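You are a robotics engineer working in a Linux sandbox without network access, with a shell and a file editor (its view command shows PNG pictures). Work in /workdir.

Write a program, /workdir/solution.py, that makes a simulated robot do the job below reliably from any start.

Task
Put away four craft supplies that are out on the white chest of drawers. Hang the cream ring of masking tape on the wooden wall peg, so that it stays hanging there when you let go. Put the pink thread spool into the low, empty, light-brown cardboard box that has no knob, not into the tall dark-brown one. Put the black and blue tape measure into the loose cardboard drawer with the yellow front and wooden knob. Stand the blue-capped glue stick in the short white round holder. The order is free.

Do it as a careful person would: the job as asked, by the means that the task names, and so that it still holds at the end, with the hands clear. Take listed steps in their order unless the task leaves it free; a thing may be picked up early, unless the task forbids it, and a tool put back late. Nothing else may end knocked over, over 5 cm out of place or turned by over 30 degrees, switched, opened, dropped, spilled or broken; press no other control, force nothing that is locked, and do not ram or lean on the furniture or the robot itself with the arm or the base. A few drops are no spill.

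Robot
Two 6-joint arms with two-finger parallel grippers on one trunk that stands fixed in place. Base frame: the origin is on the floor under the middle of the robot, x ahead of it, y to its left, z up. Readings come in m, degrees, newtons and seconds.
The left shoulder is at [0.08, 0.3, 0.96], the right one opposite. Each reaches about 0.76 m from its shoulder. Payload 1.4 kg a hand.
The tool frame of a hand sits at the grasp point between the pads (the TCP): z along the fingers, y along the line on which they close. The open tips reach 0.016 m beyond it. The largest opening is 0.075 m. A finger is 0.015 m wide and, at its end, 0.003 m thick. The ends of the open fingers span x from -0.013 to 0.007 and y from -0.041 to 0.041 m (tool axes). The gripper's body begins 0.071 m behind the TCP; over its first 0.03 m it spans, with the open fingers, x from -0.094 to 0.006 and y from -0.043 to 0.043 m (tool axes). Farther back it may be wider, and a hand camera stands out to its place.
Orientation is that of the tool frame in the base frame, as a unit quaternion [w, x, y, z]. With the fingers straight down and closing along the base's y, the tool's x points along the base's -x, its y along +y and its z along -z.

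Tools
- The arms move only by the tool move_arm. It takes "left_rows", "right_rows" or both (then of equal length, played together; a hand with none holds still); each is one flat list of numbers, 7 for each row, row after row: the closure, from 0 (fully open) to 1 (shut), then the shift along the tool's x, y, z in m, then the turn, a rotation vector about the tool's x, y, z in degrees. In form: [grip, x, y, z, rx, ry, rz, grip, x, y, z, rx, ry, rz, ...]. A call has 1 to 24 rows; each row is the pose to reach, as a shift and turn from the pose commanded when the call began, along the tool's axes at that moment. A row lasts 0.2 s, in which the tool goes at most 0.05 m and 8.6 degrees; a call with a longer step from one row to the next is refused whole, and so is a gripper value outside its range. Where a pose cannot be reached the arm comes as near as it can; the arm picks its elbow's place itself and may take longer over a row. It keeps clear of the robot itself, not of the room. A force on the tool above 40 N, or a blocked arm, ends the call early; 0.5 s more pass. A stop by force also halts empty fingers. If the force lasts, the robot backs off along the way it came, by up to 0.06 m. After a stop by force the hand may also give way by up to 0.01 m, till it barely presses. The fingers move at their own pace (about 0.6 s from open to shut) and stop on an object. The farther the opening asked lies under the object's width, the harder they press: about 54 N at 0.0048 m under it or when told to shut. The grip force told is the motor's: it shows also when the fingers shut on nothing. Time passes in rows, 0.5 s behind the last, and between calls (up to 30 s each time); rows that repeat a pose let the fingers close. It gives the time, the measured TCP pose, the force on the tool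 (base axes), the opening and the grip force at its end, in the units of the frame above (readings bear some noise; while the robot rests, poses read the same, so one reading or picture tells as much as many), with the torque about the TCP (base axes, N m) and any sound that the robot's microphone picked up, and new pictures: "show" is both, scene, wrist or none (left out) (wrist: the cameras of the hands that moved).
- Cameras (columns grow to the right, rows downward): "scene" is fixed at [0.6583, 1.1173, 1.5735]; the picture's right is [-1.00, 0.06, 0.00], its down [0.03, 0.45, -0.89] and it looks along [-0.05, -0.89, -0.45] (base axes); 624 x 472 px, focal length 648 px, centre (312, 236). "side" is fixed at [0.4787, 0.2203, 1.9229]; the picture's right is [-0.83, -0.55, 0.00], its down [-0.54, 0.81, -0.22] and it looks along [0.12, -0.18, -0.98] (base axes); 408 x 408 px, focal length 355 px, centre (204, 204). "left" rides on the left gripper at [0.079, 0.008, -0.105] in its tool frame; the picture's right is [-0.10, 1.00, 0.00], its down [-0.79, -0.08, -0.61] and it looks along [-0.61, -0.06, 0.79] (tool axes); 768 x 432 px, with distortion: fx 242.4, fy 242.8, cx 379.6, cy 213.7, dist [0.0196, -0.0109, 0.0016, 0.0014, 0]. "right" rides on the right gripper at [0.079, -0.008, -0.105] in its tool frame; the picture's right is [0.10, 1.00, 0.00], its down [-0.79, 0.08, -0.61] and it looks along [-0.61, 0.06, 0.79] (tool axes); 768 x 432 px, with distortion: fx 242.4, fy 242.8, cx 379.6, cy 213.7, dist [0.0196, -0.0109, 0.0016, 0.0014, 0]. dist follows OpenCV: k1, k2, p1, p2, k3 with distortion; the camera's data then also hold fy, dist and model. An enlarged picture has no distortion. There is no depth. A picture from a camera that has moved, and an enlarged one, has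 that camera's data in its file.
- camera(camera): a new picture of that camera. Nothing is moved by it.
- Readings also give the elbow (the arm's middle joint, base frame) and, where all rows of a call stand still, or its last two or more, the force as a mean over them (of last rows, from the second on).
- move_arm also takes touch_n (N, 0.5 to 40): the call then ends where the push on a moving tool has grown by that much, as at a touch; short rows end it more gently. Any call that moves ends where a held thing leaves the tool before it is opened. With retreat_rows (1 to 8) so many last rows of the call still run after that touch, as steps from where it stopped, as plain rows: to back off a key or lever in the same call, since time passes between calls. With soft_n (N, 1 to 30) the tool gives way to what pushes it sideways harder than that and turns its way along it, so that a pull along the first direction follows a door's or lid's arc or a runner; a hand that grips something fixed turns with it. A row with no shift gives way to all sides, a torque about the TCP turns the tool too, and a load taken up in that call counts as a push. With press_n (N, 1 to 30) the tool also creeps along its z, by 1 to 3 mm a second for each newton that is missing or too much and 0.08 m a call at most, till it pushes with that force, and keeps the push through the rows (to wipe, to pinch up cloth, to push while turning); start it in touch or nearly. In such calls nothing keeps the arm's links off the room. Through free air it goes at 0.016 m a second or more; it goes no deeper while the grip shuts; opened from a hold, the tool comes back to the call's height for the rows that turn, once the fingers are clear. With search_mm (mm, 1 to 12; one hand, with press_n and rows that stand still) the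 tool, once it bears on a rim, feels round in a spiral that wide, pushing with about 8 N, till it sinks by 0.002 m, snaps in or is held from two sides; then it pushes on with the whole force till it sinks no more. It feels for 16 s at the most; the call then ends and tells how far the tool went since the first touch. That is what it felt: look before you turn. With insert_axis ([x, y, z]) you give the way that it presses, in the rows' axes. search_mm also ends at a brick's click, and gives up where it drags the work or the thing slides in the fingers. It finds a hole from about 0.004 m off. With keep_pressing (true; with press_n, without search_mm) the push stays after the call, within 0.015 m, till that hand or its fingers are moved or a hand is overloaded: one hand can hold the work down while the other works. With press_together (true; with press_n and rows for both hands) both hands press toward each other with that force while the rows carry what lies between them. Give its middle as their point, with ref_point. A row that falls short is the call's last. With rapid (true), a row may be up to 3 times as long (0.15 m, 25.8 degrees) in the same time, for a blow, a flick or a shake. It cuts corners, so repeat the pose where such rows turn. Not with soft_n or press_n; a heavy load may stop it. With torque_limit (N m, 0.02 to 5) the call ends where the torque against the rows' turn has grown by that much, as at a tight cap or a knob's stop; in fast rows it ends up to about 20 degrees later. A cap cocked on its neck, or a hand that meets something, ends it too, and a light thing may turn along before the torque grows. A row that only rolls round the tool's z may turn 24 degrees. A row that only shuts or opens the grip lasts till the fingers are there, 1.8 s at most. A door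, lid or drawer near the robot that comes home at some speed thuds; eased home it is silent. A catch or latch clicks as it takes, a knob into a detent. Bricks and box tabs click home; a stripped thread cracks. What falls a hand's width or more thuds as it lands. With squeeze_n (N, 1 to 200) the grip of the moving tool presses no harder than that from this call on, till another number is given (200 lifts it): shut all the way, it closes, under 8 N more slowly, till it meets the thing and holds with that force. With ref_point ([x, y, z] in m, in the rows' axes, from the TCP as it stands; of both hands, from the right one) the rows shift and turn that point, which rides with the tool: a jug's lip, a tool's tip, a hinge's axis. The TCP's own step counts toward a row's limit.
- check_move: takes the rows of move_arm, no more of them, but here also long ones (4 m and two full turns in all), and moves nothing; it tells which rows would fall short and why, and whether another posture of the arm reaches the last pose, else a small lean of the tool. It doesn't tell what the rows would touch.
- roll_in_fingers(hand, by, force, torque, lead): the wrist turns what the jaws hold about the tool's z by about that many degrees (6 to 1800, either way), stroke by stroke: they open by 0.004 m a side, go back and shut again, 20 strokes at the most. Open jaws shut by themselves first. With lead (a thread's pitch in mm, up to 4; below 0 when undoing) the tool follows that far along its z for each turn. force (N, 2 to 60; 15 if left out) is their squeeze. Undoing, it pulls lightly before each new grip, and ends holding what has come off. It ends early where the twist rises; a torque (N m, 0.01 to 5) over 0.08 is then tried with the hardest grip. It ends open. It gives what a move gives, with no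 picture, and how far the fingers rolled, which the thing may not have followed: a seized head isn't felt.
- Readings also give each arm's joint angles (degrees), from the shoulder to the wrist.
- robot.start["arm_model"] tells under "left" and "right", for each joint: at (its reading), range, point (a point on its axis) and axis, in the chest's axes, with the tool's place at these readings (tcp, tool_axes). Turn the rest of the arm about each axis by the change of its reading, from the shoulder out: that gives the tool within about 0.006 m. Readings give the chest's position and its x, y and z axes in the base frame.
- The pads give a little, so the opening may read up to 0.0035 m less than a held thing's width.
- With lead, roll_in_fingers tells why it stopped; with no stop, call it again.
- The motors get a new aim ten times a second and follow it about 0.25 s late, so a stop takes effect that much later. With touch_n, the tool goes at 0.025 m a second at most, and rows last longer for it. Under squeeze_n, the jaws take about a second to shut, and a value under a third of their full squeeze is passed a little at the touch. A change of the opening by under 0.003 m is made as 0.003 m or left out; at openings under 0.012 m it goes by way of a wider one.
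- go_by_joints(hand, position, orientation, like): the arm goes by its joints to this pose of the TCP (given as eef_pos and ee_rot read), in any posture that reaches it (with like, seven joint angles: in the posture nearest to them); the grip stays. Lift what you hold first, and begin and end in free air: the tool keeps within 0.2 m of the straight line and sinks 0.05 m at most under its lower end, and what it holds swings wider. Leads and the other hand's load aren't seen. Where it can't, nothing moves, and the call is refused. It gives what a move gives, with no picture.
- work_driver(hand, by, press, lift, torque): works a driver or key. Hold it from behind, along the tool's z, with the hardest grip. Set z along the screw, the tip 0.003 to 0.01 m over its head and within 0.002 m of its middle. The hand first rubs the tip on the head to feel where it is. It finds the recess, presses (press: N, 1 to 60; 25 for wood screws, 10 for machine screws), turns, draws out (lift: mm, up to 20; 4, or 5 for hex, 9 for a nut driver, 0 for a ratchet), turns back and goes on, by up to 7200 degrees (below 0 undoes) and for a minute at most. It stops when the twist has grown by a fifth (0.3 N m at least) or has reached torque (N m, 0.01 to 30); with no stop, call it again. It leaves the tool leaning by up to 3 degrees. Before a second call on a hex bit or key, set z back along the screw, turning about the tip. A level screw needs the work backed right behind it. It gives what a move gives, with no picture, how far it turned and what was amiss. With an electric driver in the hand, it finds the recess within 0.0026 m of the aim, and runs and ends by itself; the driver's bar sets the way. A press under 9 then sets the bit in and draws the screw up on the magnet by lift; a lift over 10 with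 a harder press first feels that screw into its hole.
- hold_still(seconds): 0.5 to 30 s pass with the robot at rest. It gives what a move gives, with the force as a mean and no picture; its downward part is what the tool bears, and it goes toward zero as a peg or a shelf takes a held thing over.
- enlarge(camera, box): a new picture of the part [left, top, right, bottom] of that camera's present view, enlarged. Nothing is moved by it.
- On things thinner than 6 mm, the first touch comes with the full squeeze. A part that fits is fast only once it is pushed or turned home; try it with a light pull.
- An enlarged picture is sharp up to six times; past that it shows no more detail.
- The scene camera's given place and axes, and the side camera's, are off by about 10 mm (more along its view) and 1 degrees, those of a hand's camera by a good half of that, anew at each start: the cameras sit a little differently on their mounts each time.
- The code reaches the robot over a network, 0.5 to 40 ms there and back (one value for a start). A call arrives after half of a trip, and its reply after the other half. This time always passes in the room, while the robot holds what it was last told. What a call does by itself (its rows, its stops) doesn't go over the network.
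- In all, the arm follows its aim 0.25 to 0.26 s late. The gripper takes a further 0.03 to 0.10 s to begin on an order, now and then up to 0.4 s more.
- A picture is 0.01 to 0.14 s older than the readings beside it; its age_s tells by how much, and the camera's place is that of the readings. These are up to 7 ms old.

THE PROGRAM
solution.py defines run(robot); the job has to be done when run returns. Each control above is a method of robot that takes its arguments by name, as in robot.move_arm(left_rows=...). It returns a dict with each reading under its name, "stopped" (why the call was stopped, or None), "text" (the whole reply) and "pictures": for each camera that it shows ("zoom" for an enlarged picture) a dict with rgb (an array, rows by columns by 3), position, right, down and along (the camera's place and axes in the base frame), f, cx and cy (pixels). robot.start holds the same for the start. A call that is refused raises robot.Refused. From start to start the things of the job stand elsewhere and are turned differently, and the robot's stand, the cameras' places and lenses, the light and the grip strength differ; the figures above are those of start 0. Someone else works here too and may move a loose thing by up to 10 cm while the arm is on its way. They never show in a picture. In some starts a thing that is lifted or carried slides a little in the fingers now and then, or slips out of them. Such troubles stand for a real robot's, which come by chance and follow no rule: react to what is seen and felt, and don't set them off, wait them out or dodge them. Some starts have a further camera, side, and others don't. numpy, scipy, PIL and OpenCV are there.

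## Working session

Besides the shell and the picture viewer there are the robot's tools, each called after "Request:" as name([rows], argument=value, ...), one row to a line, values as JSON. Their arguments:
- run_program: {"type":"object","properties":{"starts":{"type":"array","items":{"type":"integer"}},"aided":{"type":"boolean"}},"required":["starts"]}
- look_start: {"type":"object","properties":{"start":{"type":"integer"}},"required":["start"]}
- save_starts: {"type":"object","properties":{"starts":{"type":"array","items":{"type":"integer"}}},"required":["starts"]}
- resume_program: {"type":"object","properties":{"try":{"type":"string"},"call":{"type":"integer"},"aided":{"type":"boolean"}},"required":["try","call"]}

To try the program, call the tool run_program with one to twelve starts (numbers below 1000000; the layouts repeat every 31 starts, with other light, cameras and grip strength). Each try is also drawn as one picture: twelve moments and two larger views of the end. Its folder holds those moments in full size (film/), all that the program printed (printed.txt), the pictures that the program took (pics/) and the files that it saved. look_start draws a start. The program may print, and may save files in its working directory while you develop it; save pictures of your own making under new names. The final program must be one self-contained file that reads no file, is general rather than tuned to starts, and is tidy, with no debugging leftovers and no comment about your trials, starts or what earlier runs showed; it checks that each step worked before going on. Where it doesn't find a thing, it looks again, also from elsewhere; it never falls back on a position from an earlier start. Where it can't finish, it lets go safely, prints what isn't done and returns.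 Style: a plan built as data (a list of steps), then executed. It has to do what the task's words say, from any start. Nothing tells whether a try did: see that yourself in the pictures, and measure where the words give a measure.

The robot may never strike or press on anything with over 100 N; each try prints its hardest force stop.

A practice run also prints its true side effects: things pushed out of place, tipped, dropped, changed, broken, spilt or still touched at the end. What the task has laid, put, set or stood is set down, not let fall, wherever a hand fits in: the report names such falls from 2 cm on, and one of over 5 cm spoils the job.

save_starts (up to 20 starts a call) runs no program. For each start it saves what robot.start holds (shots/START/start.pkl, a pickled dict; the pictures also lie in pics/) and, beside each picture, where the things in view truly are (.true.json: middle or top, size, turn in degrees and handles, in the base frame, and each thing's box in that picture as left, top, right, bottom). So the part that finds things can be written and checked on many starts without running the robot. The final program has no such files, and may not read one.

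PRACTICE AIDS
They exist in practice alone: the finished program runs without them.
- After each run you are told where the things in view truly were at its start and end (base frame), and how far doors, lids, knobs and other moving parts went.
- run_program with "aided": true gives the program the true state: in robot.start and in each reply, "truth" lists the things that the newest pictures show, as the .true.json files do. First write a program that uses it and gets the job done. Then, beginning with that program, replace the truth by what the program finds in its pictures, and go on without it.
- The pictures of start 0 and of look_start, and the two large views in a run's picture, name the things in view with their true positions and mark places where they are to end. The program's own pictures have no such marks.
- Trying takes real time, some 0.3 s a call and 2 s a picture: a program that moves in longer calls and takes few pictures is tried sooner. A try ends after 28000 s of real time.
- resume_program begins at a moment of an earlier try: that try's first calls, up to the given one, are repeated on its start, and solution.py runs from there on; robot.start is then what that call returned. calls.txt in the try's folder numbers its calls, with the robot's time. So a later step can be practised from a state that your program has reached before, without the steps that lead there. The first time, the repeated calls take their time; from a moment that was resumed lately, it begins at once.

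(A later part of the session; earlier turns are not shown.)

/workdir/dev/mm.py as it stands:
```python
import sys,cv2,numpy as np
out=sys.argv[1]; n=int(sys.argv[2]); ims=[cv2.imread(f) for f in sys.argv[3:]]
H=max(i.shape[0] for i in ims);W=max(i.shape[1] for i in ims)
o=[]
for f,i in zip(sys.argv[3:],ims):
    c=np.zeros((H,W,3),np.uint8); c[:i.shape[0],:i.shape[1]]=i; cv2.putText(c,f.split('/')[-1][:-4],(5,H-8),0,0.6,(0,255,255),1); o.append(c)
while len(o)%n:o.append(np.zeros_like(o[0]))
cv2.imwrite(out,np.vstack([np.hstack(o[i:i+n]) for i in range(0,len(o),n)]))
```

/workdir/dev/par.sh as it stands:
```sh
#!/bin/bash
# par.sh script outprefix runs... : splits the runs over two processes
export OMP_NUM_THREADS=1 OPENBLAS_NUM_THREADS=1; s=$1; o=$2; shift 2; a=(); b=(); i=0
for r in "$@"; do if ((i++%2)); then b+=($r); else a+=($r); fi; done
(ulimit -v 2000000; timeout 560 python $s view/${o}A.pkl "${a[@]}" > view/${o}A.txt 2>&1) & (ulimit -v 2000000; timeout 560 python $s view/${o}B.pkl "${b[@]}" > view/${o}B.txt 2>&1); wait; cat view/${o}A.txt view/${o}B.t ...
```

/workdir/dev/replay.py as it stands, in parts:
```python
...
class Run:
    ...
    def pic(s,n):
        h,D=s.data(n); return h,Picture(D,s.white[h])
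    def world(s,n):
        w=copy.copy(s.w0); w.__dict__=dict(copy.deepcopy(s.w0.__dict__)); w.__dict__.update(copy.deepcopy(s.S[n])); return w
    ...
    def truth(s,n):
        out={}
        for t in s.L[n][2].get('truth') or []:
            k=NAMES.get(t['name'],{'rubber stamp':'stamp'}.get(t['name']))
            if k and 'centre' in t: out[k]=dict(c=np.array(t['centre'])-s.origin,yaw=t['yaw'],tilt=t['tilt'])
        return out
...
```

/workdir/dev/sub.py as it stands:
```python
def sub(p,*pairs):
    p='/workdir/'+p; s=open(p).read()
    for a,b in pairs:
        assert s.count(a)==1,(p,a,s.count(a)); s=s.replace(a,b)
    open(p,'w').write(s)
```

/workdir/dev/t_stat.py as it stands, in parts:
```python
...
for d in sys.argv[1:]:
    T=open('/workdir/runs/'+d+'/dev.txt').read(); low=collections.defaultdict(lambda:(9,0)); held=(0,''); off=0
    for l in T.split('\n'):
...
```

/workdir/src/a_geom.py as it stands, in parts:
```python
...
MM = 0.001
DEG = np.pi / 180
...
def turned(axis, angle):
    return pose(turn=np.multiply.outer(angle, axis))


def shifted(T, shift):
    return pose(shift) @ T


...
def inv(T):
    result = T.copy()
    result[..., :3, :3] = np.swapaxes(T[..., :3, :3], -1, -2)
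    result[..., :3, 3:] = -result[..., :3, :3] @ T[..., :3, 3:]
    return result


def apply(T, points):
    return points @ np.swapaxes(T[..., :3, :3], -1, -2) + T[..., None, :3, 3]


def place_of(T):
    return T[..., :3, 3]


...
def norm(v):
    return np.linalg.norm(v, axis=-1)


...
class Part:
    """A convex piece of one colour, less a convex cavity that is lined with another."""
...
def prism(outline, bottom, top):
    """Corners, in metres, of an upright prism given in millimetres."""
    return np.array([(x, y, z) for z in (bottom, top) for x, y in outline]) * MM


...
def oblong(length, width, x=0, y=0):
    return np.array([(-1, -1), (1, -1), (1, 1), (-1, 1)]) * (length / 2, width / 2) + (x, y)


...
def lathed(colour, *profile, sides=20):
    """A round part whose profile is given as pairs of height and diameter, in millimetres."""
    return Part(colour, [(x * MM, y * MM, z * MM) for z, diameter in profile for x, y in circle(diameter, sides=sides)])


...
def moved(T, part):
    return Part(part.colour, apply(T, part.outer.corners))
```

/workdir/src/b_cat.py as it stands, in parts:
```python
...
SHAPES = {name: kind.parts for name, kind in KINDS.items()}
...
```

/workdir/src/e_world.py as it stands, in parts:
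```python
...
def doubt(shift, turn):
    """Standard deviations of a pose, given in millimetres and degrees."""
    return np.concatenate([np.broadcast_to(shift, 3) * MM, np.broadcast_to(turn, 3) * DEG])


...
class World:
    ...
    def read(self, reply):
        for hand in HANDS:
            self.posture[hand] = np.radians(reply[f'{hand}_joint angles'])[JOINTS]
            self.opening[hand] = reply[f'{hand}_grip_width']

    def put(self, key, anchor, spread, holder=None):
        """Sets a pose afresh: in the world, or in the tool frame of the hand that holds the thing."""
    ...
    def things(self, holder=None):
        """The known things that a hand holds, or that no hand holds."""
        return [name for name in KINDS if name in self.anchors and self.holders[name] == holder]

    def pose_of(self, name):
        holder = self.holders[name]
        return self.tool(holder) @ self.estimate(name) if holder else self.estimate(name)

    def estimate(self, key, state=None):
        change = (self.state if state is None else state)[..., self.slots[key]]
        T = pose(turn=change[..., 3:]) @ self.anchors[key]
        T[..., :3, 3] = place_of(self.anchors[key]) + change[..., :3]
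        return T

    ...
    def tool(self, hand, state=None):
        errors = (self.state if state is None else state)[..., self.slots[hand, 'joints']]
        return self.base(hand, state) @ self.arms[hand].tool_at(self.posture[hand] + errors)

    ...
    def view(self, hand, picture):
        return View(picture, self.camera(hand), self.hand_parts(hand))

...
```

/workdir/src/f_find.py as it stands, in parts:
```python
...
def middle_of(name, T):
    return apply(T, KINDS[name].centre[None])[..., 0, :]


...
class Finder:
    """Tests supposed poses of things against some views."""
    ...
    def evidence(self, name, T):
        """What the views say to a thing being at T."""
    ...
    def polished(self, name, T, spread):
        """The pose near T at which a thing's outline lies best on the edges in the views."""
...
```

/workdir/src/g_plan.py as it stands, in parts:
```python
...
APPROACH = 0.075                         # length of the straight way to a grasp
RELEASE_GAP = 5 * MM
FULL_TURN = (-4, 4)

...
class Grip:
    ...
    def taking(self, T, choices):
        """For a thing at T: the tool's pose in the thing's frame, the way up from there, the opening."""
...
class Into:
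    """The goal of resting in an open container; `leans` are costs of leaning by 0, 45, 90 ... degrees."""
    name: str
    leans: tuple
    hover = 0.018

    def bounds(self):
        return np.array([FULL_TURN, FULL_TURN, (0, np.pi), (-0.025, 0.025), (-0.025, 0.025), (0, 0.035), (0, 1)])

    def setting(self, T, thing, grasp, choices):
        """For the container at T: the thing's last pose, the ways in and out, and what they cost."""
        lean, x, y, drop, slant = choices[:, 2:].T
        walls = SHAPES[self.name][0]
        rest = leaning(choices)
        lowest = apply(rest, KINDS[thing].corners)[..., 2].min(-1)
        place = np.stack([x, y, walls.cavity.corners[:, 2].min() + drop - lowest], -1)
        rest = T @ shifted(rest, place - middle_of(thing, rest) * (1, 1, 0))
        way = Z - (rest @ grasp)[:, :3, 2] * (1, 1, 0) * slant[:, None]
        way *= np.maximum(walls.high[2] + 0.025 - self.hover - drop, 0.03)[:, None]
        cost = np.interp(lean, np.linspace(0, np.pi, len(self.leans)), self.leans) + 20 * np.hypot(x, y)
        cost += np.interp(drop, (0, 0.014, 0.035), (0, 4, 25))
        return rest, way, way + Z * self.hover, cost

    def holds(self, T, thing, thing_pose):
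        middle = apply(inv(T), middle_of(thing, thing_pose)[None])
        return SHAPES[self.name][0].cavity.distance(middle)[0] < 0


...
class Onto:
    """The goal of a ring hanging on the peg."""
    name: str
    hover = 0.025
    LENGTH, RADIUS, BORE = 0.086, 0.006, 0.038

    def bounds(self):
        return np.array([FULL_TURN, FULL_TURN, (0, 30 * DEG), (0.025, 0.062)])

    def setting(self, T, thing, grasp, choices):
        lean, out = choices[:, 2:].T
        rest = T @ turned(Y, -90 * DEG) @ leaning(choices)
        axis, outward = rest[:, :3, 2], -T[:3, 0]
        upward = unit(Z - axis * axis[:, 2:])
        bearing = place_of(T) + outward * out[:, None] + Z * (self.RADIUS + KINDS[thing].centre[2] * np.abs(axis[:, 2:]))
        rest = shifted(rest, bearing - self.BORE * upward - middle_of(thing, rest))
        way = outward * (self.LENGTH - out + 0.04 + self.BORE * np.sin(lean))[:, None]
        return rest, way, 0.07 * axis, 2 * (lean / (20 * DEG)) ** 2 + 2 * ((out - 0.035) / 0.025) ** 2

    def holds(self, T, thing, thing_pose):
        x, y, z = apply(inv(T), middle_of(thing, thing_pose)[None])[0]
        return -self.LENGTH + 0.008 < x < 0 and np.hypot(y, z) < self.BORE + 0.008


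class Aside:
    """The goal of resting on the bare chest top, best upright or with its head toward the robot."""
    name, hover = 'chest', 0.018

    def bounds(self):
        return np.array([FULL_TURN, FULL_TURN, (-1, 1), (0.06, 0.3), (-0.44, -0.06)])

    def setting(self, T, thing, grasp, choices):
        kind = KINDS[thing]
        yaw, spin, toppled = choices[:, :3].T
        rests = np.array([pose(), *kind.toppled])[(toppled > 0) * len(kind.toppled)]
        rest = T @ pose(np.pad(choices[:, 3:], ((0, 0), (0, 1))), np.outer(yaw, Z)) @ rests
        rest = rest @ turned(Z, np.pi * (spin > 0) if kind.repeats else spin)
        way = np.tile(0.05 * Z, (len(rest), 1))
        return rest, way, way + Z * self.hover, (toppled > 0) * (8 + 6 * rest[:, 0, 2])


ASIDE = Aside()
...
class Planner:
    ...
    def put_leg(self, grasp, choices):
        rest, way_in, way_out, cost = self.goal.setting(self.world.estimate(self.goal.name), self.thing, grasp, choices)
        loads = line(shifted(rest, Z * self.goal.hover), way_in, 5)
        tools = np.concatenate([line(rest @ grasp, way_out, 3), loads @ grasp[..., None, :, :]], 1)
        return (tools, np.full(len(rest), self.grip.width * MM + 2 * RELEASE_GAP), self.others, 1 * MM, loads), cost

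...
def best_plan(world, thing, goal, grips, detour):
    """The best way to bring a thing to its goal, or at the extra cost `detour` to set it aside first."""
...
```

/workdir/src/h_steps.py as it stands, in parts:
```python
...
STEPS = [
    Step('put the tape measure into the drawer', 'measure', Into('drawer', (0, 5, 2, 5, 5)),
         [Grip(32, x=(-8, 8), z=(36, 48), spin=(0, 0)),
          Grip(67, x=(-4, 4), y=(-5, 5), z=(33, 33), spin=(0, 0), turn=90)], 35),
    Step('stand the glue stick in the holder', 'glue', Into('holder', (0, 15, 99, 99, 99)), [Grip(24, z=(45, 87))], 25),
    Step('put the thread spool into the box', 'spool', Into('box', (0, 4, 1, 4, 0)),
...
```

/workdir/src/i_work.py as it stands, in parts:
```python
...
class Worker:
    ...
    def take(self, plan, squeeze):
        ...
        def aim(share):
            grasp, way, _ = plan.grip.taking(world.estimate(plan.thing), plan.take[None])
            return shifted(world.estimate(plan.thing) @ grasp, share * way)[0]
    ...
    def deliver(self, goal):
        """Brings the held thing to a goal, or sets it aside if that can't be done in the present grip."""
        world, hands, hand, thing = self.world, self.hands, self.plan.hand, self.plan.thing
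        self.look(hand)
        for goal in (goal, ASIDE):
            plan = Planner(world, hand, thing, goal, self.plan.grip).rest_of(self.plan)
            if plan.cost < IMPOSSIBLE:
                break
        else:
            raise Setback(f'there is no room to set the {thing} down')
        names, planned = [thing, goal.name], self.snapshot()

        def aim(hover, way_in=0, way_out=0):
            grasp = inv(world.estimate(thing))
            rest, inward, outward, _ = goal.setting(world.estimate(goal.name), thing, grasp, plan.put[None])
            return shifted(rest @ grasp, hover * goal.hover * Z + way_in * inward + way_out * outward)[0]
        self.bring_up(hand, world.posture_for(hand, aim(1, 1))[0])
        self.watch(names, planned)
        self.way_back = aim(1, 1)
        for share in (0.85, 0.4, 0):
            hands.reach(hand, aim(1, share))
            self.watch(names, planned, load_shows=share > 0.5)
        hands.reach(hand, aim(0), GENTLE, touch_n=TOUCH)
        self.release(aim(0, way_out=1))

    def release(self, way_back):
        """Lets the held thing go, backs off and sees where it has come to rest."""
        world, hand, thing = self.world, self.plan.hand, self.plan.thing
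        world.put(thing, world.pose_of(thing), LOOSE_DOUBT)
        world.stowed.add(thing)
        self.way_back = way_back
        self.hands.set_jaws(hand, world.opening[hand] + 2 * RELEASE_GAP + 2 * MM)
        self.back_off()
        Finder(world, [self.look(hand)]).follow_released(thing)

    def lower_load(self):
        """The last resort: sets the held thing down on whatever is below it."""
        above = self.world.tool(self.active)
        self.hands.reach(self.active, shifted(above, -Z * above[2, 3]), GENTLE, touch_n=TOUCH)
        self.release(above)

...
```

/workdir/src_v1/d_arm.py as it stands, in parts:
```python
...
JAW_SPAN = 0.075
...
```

```bash
cd /workdir; export OMP_NUM_THREADS=1 OPENBLAS_NUM_THREADS=1; grep -h "END" runs/012*/dev.txt | tr '\n' ' '; echo; grep -B3 "SETBACK the \(ring\|spool\|glue\|measure\) is not" runs/01[12]*/dev.txt | grep -v "rows to\|  off \[" | cut -c6-200 | sed 's/\/dev.txt//'; grep -h "PLAN ring" runs/012_start115/dev.txt;  grep "put .*'\(left\|right\)'" runs/012*/dev.txt | awk -F/ '{print $2}' | uniq -c | tr '\n' ' '
```

```text
[116] END peak MB 277 [145] END peak MB 283 [137] END peak MB 278 [123] END peak MB 276 [109] END peak MB 285 [124] END peak MB 284 [120] END peak MB 279 [133] END peak MB 276 [111] END peak MB 284 [120] END peak MB 281 [120] END peak MB 278 [130] END peak MB 277 
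011_start106-[ 97]    put ring [ 216.2 -140.2   12.5] tilt 0 ()
011_start106-[ 97] LOOK #130 rin 0.7/0.50
011_start106:[ 97] SETBACK the ring is not where it was

011_start114-[ 74]    put spool [ 103.3 -289.1   20. ] tilt 0 ()
011_start114-[ 75] LOOK #87 spo 0.7/0.30 mea 0.4/0.33 tum 0.6/0.49 dra 0.5/0.45 box 0.4/0.55
011_start114:[ 75] SETBACK the spool is not where it was

011_start118-[ 79]    put spool [ 176.5 -313.8   20. ] tilt 0 ()
011_start118-[ 79] LOOK #87 spo 0.4/0.32 mea 0.4/0.36 rin 0.6/0.50 tum 0.7/0.49 tal 0.4/0.55 dra 0.5/0.44 box 0.4/0.52
011_start118:[ 79] SETBACK the spool is not where it was

011_start118-[ 95]    put spool [ 186.4 -337.1   20. ] tilt 0 ()
011_start118-[ 95] LOOK #89 spo 0.8/0.34 tum 0.6/0.37 hol 0.7/0.39 tal 0.3/0.47 box 0.5/0.52
011_start118:[ 95] SETBACK the spool is not where it was

012_start107-[ 99]    put ring [ 219.  -122.3   12.5] tilt 0 ()
012_start107-[ 99] LOOK #119 rin 0.8/0.37 hol 0.3/0.18 dra 0.5/0.38 box 0.4/0.39 sta 0.7/0.29
012_start107:[ 99] SETBACK the ring is not where it was

012_start124-[111]    put ring [263.8 -88.7  12.5] tilt 0 ()
012_start124-[111] LOOK #125 rin 0.8/0.55 tal 0.5/0.58
012_start124:[111] SETBACK the ring is not where it was

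012_start155-[112]    put ring [145.3 -52.5  12.5] tilt 0 ()
012_start155-[112] LOOK #129 rin 0.6/0.40 tal 0.5/0.43
012_start155:[112] SETBACK the ring is not where it was

012_start187-[ 83]    put spool [ 333.2 -324.1   20. ] tilt 0 ()
012_start187-[ 84] LOOK #93 spo 0.8/0.33 box 0.6/0.45 sta 0.7/0.18
012_start187:[ 84] SETBACK the spool is not where it was

012_start187-[102]    put spool [-3.1  0.5 15.3] tilt 112 ('right',)
012_start187-[102] LOOK #115 *spo 0.7/0.29(5 1 -5|21/6) tal 0.3/0.55 box 0.6/0.48
012_start187:[102] SETBACK the spool is not where it was
[134] PLAN ring peg left 0.7 [ 0. 47. 24.] pitch -28 gap 18 lean 1 [34.3]
[135] PLAN ring peg right 890.6
[138] REPLAN ring peg 1.2 lean 2 [35.9]
      4 012_start107       5 012_start115       4 012_start124       4 012_start127       4 012_start132       4 012_start133       4 012_start146       4 012_start155       4 012_start156       4 012_start158       4 012_start177       5 012_start187 
```

```bash
cd /workdir; sed -n '/REPLAN ring/,$p' runs/012_start115/dev.txt | cut -c1-200 | head -40; echo; sed -n '/REPLAN spool/,/PLAN ring/p' runs/012_start187/dev.txt | grep -v "rows to\|  off \[" | cut -c1-200
```

```text
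[138] REPLAN ring peg 1.2 lean 2 [35.9]
[139] ROUTE left room 29
[139]   #153 l t356.0 21 rows to [-225.6   74.5  -32.3] [ 45.1 -59.9 -73.5] F [-0.1 -0.8  1.7] w18.4 g28 
[140] LOOK #154 *rin 0.8/0.33(3 -1 -2|91/91) peg 0.7/0.43
[140]   #155 l t358.0 4 rows to [ 6.4 10.5 10.8] [ 0.3  0.  -0.1] F [-3.  -1.3 -0.3] w18.4 g28 
[140]   #156 l t359.4 4 rows to [ 0.8 -8.2  2.2] [ 0.7  0.3 -0.4] F [-5.   0.7 -1.4] w18.4 g27 
[140]    off [-0.4  0.7 -0.5] [-0.1 -0.2  0.4]
[140] LOOK #157 *rin 0.8/0.37(3 -1 -2|91/92) peg 0.8/0.38
[140]   #158 l t361.7 6 rows to [20.2  3.2 36.3] [0.  0.5 0.2] F [-12.1   0.8  -0.7] w18.1 g25 
[140]   #159 l t363.0 4 rows to [-0.   5.6  1. ] [-0.6  0.3  0.5] F [-6.6  0.6 -1.6] w18.1 g26 
[140]    off [ 0.8  1.2 -0.8] [ 0.1  0.3 -0.2]
[141] LOOK #160 *rin 0.7/0.41(3 -0 -3|91/91) peg 0.7/0.27
[141]   #161 l t365.0 5 rows to [17.8  1.8 30.8] [-0.  -0.8 -0. ] F [-8.5  1.1 -0.5] w17.8 g28 
[141]   #162 l t366.3 4 rows to [-2.2  2.1  0.8] [-0.2 -0.6  0.2] F [-8.2  1.4 -1.1] w17.8 g27 
[141]    off [0.2 0.6 0.9] [-0.1  0.1  0.1]
[141] LOOK #163 *rin 0.7/0.39(4 1 -3|91/91) peg 0.5/0.23
[141]   #164 l t368.7 7 rows to [ 3.1 23.9 -5.6] [ 0. -0.  0.] F [0.3 0.1 1.1] w17.8 g28 
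[141]   #165 l t370.1 4 rows to [-0.2  5.6 -3. ] [-0.  -0.1  0.1] F [1.7 0.6 1.7] w17.8 g28 
[141]    off [ 0.5  0.6 -1.2] [-0.1 -0.3 -0.1]
[141]    put ring [437.5  76.9 240.4] tilt 91 ()
[141]   #166 l t371.4 3 rows to [0. 0. 0.] [0. 0. 0.] F [0.8 0.  0.7] w30.0 g0 
[141]   #167 l t373.3 7 rows to [-33.9  -3.7 -61. ] [-0.8  0.1  0.6] F [ 5.7 -0.9 -2.4] w30.0 g0 
[141]   #168 l t374.6 4 rows to [  0.5 -14.2  -1.9] [ 0.4  0.2 -0.1] F [ 5.3  0.  -1.7] w30.0 g0 
[141]    off [-0.5 -0.   7.1] [-0.2 -0.9  0.2]
[142] LOOK #169 rin 0.8/0.07(24 4 3|88/82) peg 0.5/0.24
[142]    put ring [413.6  77.6 239.3] tilt 85 ()
[142] ROUTE left room 30
[142]   #170 l t380.8 23 rows to [-236.9  -49.4 -357.5] [-29.5  75.8  85.1] F [ 2.6 -0.6  2.7] w30.0 g0 
[143] LOOK #171 mea 0.5/0.25 tum 0.5/0.26 hol 0.7/0.16 tal 0.6/0.28 dra 0.7/0.28 box 0.7/0.30
[145] LOOK #172 mea 0.4/0.21 rin 0.9/0.37(2 0 -3|83/82) tum 0.8/0.48 hol 0.7/0.10 dra 0.6/0.45 box 0.5/0.22 sta 0.8/0.19 peg 0.7/0.20
[145] END peak MB 283

[100] REPLAN spool box 2.6 lean 7 [  6.6 -13.6   0.    0. ]
[101] ROUTE right room 30
[102] LOOK #111 *spo 0.8/0.25(-1 1 -2|7/6) tal 0.5/0.38 box 0.5/0.48
[102]    put spool [-3.1  0.5 15.3] tilt 112 ('right',)
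[102] LOOK #115 *spo 0.7/0.29(5 1 -5|21/6) tal 0.3/0.55 box 0.6/0.48
[102] SETBACK the spool is not where it was
[103] LOOK #116 *spo 0.8/0.26(4 1 -4|20/6) tal 0.3/0.55 box 0.6/0.49
[104] REPLAN spool box 7.0 lean 22 [ -3.9 -10.9   9.1 366.5]
[105] ROUTE right room 30
[106] LOOK #118 *spo 0.8/0.26(3 5 -4|21/7) rin 0.8/0.57 tum 0.6/0.59 box 0.7/0.33
[107] LOOK #122 *spo 0.8/0.26(1 5 -3|22/8) rin 0.8/0.57 tum 0.5/0.58 box 0.7/0.31
[107] LOOK #125 *spo 0.8/0.25(2 6 -3|22/8) rin 0.8/0.51 tum 0.4/0.55 box 0.6/0.25
[108] LOOK #127 *spo 0.6/0.24(1 4 -3|23/9) rin 0.8/0.49 tum 0.4/0.57 box 0.5/0.35
[108]    put spool [ 312.  -439.6   30.3] tilt 23 ()
[109]    put spool [ 309.5 -444.8   20. ] tilt 0 ()
[109] LOOK #134 spo 0.4/0.37(2 5 -4|0/0) rin 0.8/0.48 tum 0.5/0.55 tal 0.3/0.38 box 0.7/0.35
[120] PLAN ring peg left 0.7 [ 0.  47.  23.9] pitch -17 gap 18 lean 0 [39.2]
```

```bash
cd /workdir; r=runs/012_start115; s=runs/012_start187; python dev/mm.py view/a.png 2 $r/look_163.jpg $r/look_169.jpg $s/look_111.jpg $s/look_115.jpg; grep -A4 "put ring.*tilt [789][0-9] ()" runs/01[012]*/dev.txt | grep "off\|LOOK" | cut -c6-100 | sed 's/.dev.txt//' | head -60
```

```text
010_start40-[108]    off [ 1.9  2.1 -4.6] [-0.3 -0.6  0.1]
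010_start40-[109] LOOK #168 rin 0.7/0.25(6 -2 -0|86/83) peg 0.4/0.31
010_start41-[ 95]    off [ 1.9  3.  -9. ] [ 0.  -0.5 -0.2]
010_start41-[ 96] LOOK #139 rin 0.8/0.19 tum 0.4/0.24 box 0.5/0.35 peg 0.4/0.29
010_start62-[ 96]    off [-1.3 -1.6  5.4] [-0.1 -0.9  0.1]
010_start65-[ 89]    off [-1.4  1.2  4.4] [ 0.  -0.5  0. ]
010_start70-[ 91]    off [ 1.1 -0.4 -2.4] [-0.2 -0.7 -0.2]
010_start70-[ 91] LOOK #144 rin 0.8/0.17 peg 0.4/0.29
010_start84-[ 91]    off [-0.7 -1.2  0.1] [-0.2 -0.5 -0.2]
010_start84-[ 93] LOOK #154 mea 0.4/0.13 rin 0.9/0.41 tum 0.5/0.50 hol 0.7/0.27 tal 0.6
010_start84-[ 94] LOOK #155 spo 0.3/0.16 glu 0.3/0.50 mea 0.5/0.21 rin 0.8/0.43 tum 0.8
010_start94-[146]    off [ 2.9 -1.5 -8.9] [-0.5  0.  -0. ]
010_start94-[146] LOOK #176 rin 0.8/0.21(8 -48 1|85/83) peg 0.4/0.24
011_start106-[109]    off [-0.1  2.3 -7.5] [ 0.1 -0.3 -0.1]
011_start106-[109] LOOK #159 rin 0.8/0.20 peg 0.4/0.35
011_start110-[ 98]    off [ 3.   1.4 -3.5] [-0.2  0.2  0. ]
011_start110-[ 98] LOOK #155 rin 0.8/0.40 peg 0.5/0.30
011_start112-[ 93]    off [ 1.5  2.7 -9.3] [0.7 0.1 0. ]
011_start112-[ 93] LOOK #154 rin 0.8/0.31 peg 0.4/0.43
011_start114-[103]    off [ 3.2 -2.1 -5. ] [ 0.  -0.3 -0.3]
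011_start114-[103] LOOK #152 rin 0.8/0.22 peg 0.5/0.27
011_start118-[132]    off [-1.  -0.7  2.3] [ 0.1 -0.8 -0.1]
011_start125-[103]    off [ 2.1 -0.4 -7.3] [ 0.1 -0.1  0. ]
011_start125-[103] LOOK #147 rin 0.8/0.24 tum 0.4/0.40 peg 0.5/0.35
011_start93-[ 96]    off [-1.  -0.3  1.7] [ 0.1 -0.2 -0.2]
011_start96-[133]    off [ 2.4  1.6 -9.1] [ 0.   0.3 -0. ]
011_start96-[134] LOOK #194 rin 0.7/0.30 tum 0.4/0.25 sta 0.7/0.18 peg 0.4/0.30
012_start107-[114]    off [-0.5 -1.1  0.9] [-0.  -0.2 -0.1]
012_start115-[141]    off [-0.5 -0.   7.1] [-0.2 -0.9  0.2]
012_start115-[143] LOOK #171 mea 0.5/0.25 tum 0.5/0.26 hol 0.7/0.16 tal 0.6/0.28 dra 0.
012_start115-[145] LOOK #172 mea 0.4/0.21 rin 0.9/0.37(2 0 -3|83/82) tum 0.8/0.48 hol 0
012_start124-[127]    off [ 0.6  0.1 -7.8] [ 0.2  0.1 -0.1]
012_start124-[128] LOOK #157 rin 0.7/0.02(-25 -4 9|77/84) tum 0.4/0.32 peg 0.4/0.29
012_start127-[118]    off [-1.4 -0.   0.4] [-0.2 -0.3  0.4]
012_start132-[106]    off [ 3.   0.4 -6.1] [ 0.  -0.6 -0.1]
012_start132-[107] LOOK #142 rin 0.8/0.28 peg 0.4/0.27
012_start133-[120]    off [ 1.8  1.7 -7.9] [-0.6 -0.3 -0. ]
012_start133-[121] LOOK #159 rin 0.8/0.27 peg 0.4/0.26
012_start146-[115]    off [ 2.5  2.3 -6.6] [ 0.1 -0.3 -0. ]
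012_start146-[117] LOOK #154 rin 0.8/0.11 tum 0.4/0.10 box 0.6/0.22 sta 0.5/0.19 peg 0.
012_start155-[129]    off [ 1.9 -0.2 -7.4] [-0.  -0.1 -0.2]
012_start155-[130] LOOK #162 rin 0.8/0.24 peg 0.4/0.26
012_start156-[108]    off [ 2.4 -0.5 -5.6] [ 0.  -0.3  0.4]
012_start156-[109] LOOK #146 rin 0.8/0.31 peg 0.5/0.23
012_start158-[115]    off [-0.4  1.1  0.7] [ 0.1 -0.3  0.3]
012_start177-[117]    off [-1.  -0.8  1.3] [-0.2 -0.5 -0.2]
012_start187-[127]    off [ 1.5 -0.3 -9.9] [-0.4  0.1  0.3]
012_start187-[128] LOOK #163 rin 0.8/0.21(8 4 1|86/83) peg 0.5/0.22
```

View /workdir/view/a.png

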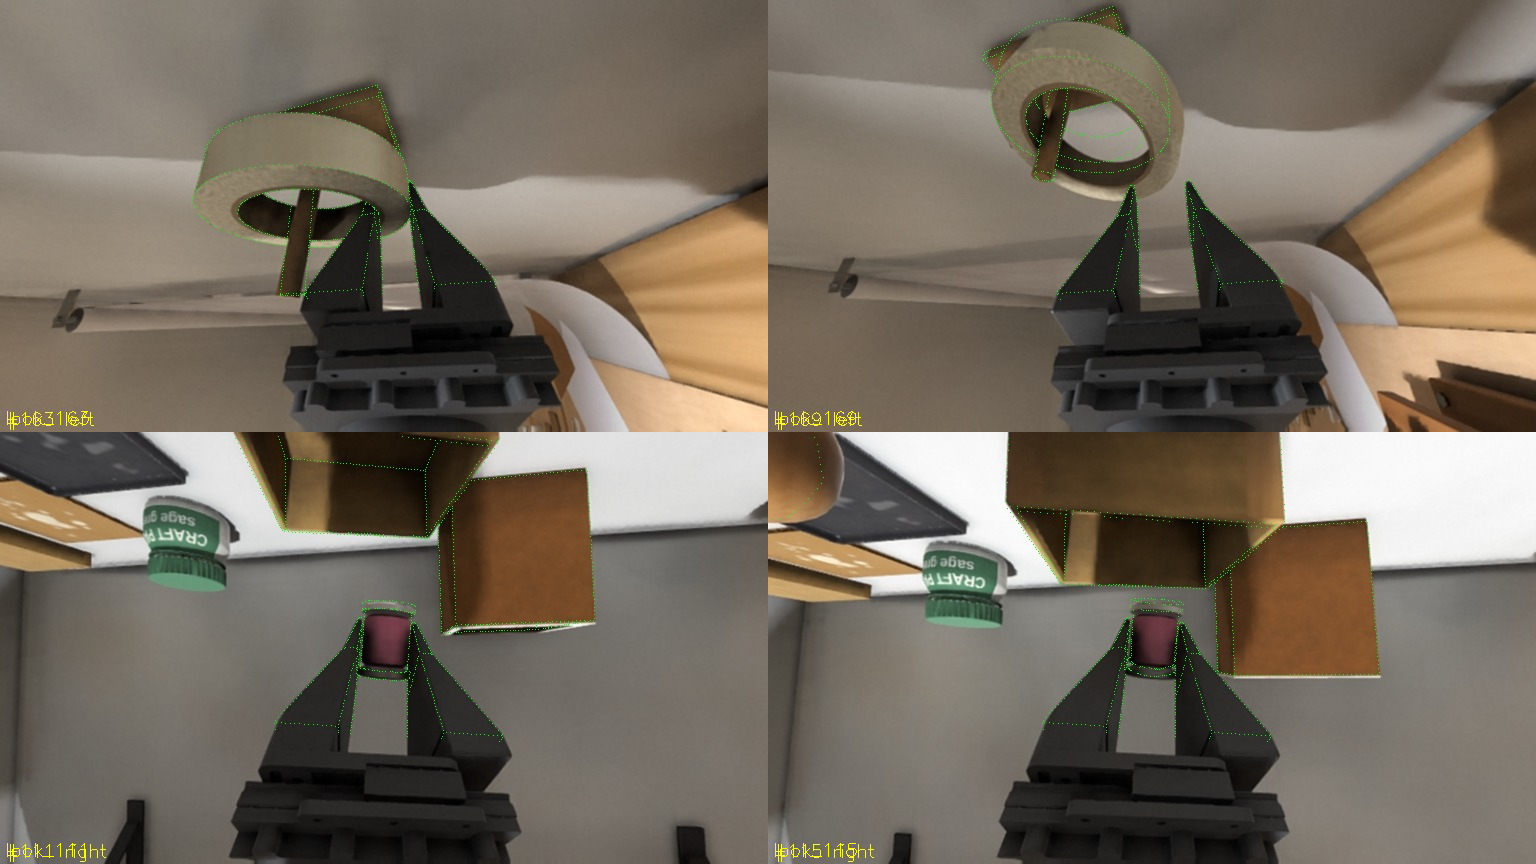

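```bash
cd /workdir; export OMP_NUM_THREADS=1 OPENBLAS_NUM_THREADS=1; cat > dev/t_slide.py <<'EOF'
exec(open('/workdir/dev/replay.py').read())
for d in sys.argv[2:]:
    R=Run(d); seq={}
    for n in R.looks:
        w=R.world(-n); h=R.L[n][1]['camera']
        for k in w.things(h):
            t=R.truth(n).get(k)
            if t: seq.setdefault(k,[]).append((apply(inv(w.tool(h)),t['c'][None])[0],middle_of(k,w.estimate(k)),t['tilt']-np.degrees(np.arccos(w.pose_of(k)[2,2].clip(-1,1)))))
    out=[]
    for k,s in seq.items():
        tr=np.array([a for a,_,_ in s]); es=np.array([b for _,b,_ in s]); out.append('%s slid %.0f err %.0f/%.0f'%(k[:3],norm(tr-tr[0]).max()/MM,norm(tr-es).max()/MM,max(abs(c) for *_,c in s)))
    print(d,*out,sep=' | ',flush=True)
EOF
dev/par.sh dev/t_slide.py s $(ls runs | grep -E "^(010|012)") 011_start{93,125,96,114,106,110,112,118} | sort
```

```text
010_start40 | mea slid 1 err 7/4 | glu slid 4 err 8/2 | spo slid 4 err 8/1 | rin slid 11 err 9/1
010_start41 | mea slid 1 err 3/1 | glu slid 2 err 3/2 | spo slid 1 err 2/1 | rin slid 2 err 2/1
010_start62 | mea slid 2 err 4/2 | glu slid 1 err 3/2 | spo slid 2 err 1/1 | rin slid 2 err 2/1
010_start65 | mea slid 1 err 2/1 | glu slid 2 err 3/2 | spo slid 2 err 1/1 | rin slid 2 err 2/1
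010_start70 | mea slid 1 err 3/1 | glu slid 2 err 3/1 | spo slid 1 err 2/1 | rin slid 2 err 1/1
010_start84 | mea slid 1 err 3/2 | glu slid 2 err 4/2 | spo slid 1 err 3/2 | rin slid 2 err 3/0
010_start94 | mea slid 27 err 69/2 | glu slid 102 err 58/2 | spo slid 8 err 57/2 | rin slid 25 err 62/0
011_start106 | mea slid 1 err 3/1 | glu slid 1 err 2/2 | spo slid 1 err 2/1 | rin slid 2 err 2/1
011_start110 | mea slid 1 err 5/1 | glu slid 2 err 2/1 | spo slid 2 err 2/1 | rin slid 2 err 2/0
011_start112 | mea slid 1 err 2/1 | glu slid 2 err 4/1 | spo slid 2 err 3/2 | rin slid 6 err 5/2
011_start114 | mea slid 1 err 4/1 | glu slid 2 err 3/3 | spo slid 1 err 1/2 | rin slid 2 err 2/0
011_start118 | mea slid 1 err 4/2 | glu slid 1 err 3/2 | spo slid 1 err 1/1 | rin slid 4 err 4/1
011_start125 | mea slid 1 err 4/3 | glu slid 2 err 3/2 | spo slid 2 err 3/2 | rin slid 2 err 2/0
011_start93 | mea slid 2 err 3/1 | glu slid 2 err 2/3 | spo slid 3 err 2/1 | rin slid 2 err 2/0
011_start96 | mea slid 2 err 3/1 | glu slid 1 err 2/1 | spo slid 1 err 1/1 | rin slid 3 err 3/0
012_start107 | mea slid 1 err 2/1 | glu slid 2 err 1/2 | spo slid 2 err 2/1 | rin slid 2 err 2/0
012_start115 | mea slid 5 err 3/1 | glu slid 2 err 2/1 | spo slid 2 err 2/0 | rin slid 5 err 5/1
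012_start124 | mea slid 1 err 5/2 | glu slid 2 err 1/2 | spo slid 2 err 2/1 | rin slid 1 err 4/0
012_start127 | mea slid 2 err 4/1 | glu slid 2 err 2/1 | spo slid 1 err 2/2 | rin slid 2 err 2/0
012_start132 | mea slid 1 err 3/2 | glu slid 2 err 2/2 | spo slid 2 err 3/1 | rin slid 2 err 2/1
012_start133 | mea slid 1 err 4/1 | glu slid 2 err 2/2 | spo slid 2 err 1/1 | rin slid 2 err 1/1
012_start146 | mea slid 1 err 2/2 | glu slid 1 err 3/2 | spo slid 2 err 2/0 | rin slid 2 err 3/0
012_start155 | mea slid 1 err 3/1 | glu slid 2 err 2/2 | spo slid 1 err 2/1 | rin slid 2 err 2/1
012_start156 | mea slid 1 err 2/1 | glu slid 1 err 1/2 | spo slid 2 err 3/1 | rin slid 1 err 1/1
012_start158 | mea slid 1 err 2/2 | glu slid 1 err 2/2 | spo slid 1 err 3/1 | rin slid 3 err 4/0
012_start177 | mea slid 1 err 3/1 | glu slid 2 err 2/2 | spo slid 1 err 3/2 | rin slid 2 err 1/1
012_start187 | mea slid 2 err 4/2 | glu slid 1 err 2/2 | spo slid 3 err 7/15 | rin slid 3 err 3/1
```

```bash
cd /workdir; export OMP_NUM_THREADS=1 OPENBLAS_NUM_THREADS=1; cat > /tmp/e.py <<'EOF'
exec(open('/workdir/dev/sub.py').read())
sub('src/g_plan.py',("RELEASE_GAP = 5 * MM\n",""),
("    leans: tuple\n    hover = 0.018\n","    leans: tuple\n    hover = 0.018      # the height over its last pose at which the thing is checked a last time\n    gap = 5 * MM       # by which each finger lets go\n"),
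("    hover = 0.025\n","    hover, gap = 0.025, 17 * MM\n"),
("    name, hover = 'chest', 0.018\n","    name, hover, gap = 'chest', 0.018, 10 * MM\n"),
("self.grip.width * MM + 2 * RELEASE_GAP)","min(self.grip.width * MM + 2 * self.goal.gap, JAW_SPAN))"))
sub('src/i_work.py',("        self.release(aim(0, way_out=1))","        self.release(goal.gap, aim(0, way_out=1))"),("def release(self, way_back):","def release(self, gap, way_back):"),
("2 * RELEASE_GAP + 2 * MM","2 * (gap + MM)"),("self.release(above)","self.release(ASIDE.gap, above)"))
EOF
python /tmp/e.py; cat > dev/t_gap.py <<'EOF'
exec(open('/workdir/dev/replay.py').read())
for d in sys.argv[2:]:
    R=Run(d); n=[n for n in R.looks if R.S[n]['holders'].get('ring')][0]; n=[m for m in R.looks if m<n][-1]; w=R.world(-n); s=STEPS[3]; out=[]
    for g in (5,17):
        Onto.gap=g*MM
        p=best_plan(w,s.thing,s.goal,s.grips,8); grasp=p.grip.taking(w.estimate('ring'),p.take[None])[0]; rest=p.goal.setting(w.estimate(p.goal.name),'ring',grasp,p.put[None])[0]
        v=place_of(rest@grasp)[0]-middle_of('ring',rest)[0]
        out.append('%s %.1f out %.0f lean %.0f clock %.0f'%(p.goal.name,p.cost,p.put[3]/MM,p.put[2]/DEG,np.degrees(np.arctan2(v[1],v[2]))))
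    print(d,*out,sep=' | ',flush=True)
EOF
dev/par.sh dev/t_gap.py s 012_start{115,124,155,156,132,133} 010_start62 011_start93
```

```text
012_start115 | peg 0.8 out 38 lean 2 clock 175 | peg 1.6 out 29 lean 1 clock -153
012_start155 | peg 2.2 out 50 lean 8 clock -123 | peg 2.9 out 55 lean 0 clock 177
012_start132 | peg 0.7 out 36 lean 1 clock 170 | peg 1.2 out 39 lean 3 clock -167
010_start62 | peg 2.6 out 51 lean 9 clock 141 | peg 3.5 out 59 lean 5 clock 168
012_start124 | peg 4.0 out 49 lean 19 clock -124 | peg 4.6 out 56 lean 15 clock -127
012_start156 | peg 0.7 out 41 lean 0 clock -135 | peg 1.2 out 37 lean 2 clock -169
012_start133 | peg 0.8 out 37 lean 1 clock -169 | peg 1.4 out 38 lean 2 clock -154
011_start93 | peg 3.0 out 54 lean 8 clock 146 | peg 4.0 out 62 lean 0 clock -150
```

```bash
cd /workdir; export OMP_NUM_THREADS=1 OPENBLAS_NUM_THREADS=1; cat > dev/t_pegfit.py <<'EOF'
exec(open('/workdir/dev/replay.py').read())
cases=[]
for d in '012_start115 012_start124 012_start156 012_start132 012_start133 012_start177 012_start158 011_start110'.split():
    R=Run(d); ns=[n for n in R.looks if R.S[n]['holders'].get('ring')]
    for n in (ns[1],ns[-2]):
        w=R.world(-n); h,p=R.pic(n); cases.append((w,w.view(h,p)))
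    del R
def trial(inc,L,th=8,hw=60,hh=100,dz=0,dia=12):
    parts=[Part('wood',prism(oblong(th,hw,-th/2+8),-hh/2+dz,hh/2+dz)),moved(turned(Y,(inc-90)*DEG),lathed('wood',(0,dia),(L,dia),sides=16))]
    SHAPES['peg']=parts; out=[]
    for w,v in cases:
        F=Finder(w,[v]); T=shifted(w.estimate('peg'),-Z*0.007*inc/8); T=F.polished('peg',T,doubt(10,1)); T=F.polished('peg',T,doubt(5,1)); out.append(F.evidence('peg',T).score)
    return np.mean(out)
print('old',trial(0,86,dz=-7))
for inc in (4,6,8,10):
    print(inc,[round(trial(inc,L),3) for L in (74,78,82,86,90)],flush=True)
EOF
sed -n '/^    .peg.: Kind/,/^}/p' src/b_cat.py; python dev/t_pegfit.py
```

```text
    'peg': Kind([Part('wood', prism(oblong(8, 60, 4), -57, 43)),
                 moved(turned(Y, -90 * DEG), lathed('wood', (0, 12), (86, 12), sides=16))],
                'wood', apply(turned(Y, 90 * DEG), rings(50, 0)) * (1, 1, 1.6)),
}
old 0.3613053557656882
4 [np.float64(0.366), np.float64(0.37), np.float64(0.371), np.float64(0.385), np.float64(0.382)]
6 [np.float64(0.372), np.float64(0.377), np.float64(0.376), np.float64(0.39), np.float64(0.388)]
8 [np.float64(0.372), np.float64(0.379), np.float64(0.381), np.float64(0.394), np.float64(0.387)]
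10 [np.float64(0.369), np.float64(0.371), np.float64(0.378), np.float64(0.389), np.float64(0.381)]
```

```bash
cd /workdir; export OMP_NUM_THREADS=1 OPENBLAS_NUM_THREADS=1; sed -i '/^print(.old/,$d' dev/t_pegfit.py; cat >> dev/t_pegfit.py <<'EOF'
for k,vals in dict(L=(84,85,86,87,88),dz=(-3,-1.5,0,1.5,3),hh=(94,97,100,103),hw=(56,58,60,62),dia=(11,12,13)).items():
    print(k,*['%g:%.3f'%(v,trial(**{**dict(inc=8,L=86),k:v})) for v in vals],flush=True)
EOF
python dev/t_pegfit.py
```

```text
L 84:0.389 85:0.392 86:0.394 87:0.397 88:0.398
dz -3:0.371 -1.5:0.391 0:0.394 1.5:0.388 3:0.375
hh 94:0.377 97:0.395 100:0.394 103:0.377
hw 56:0.354 58:0.379 60:0.394 62:0.384
dia 11:0.390 12:0.394 13:0.382
```

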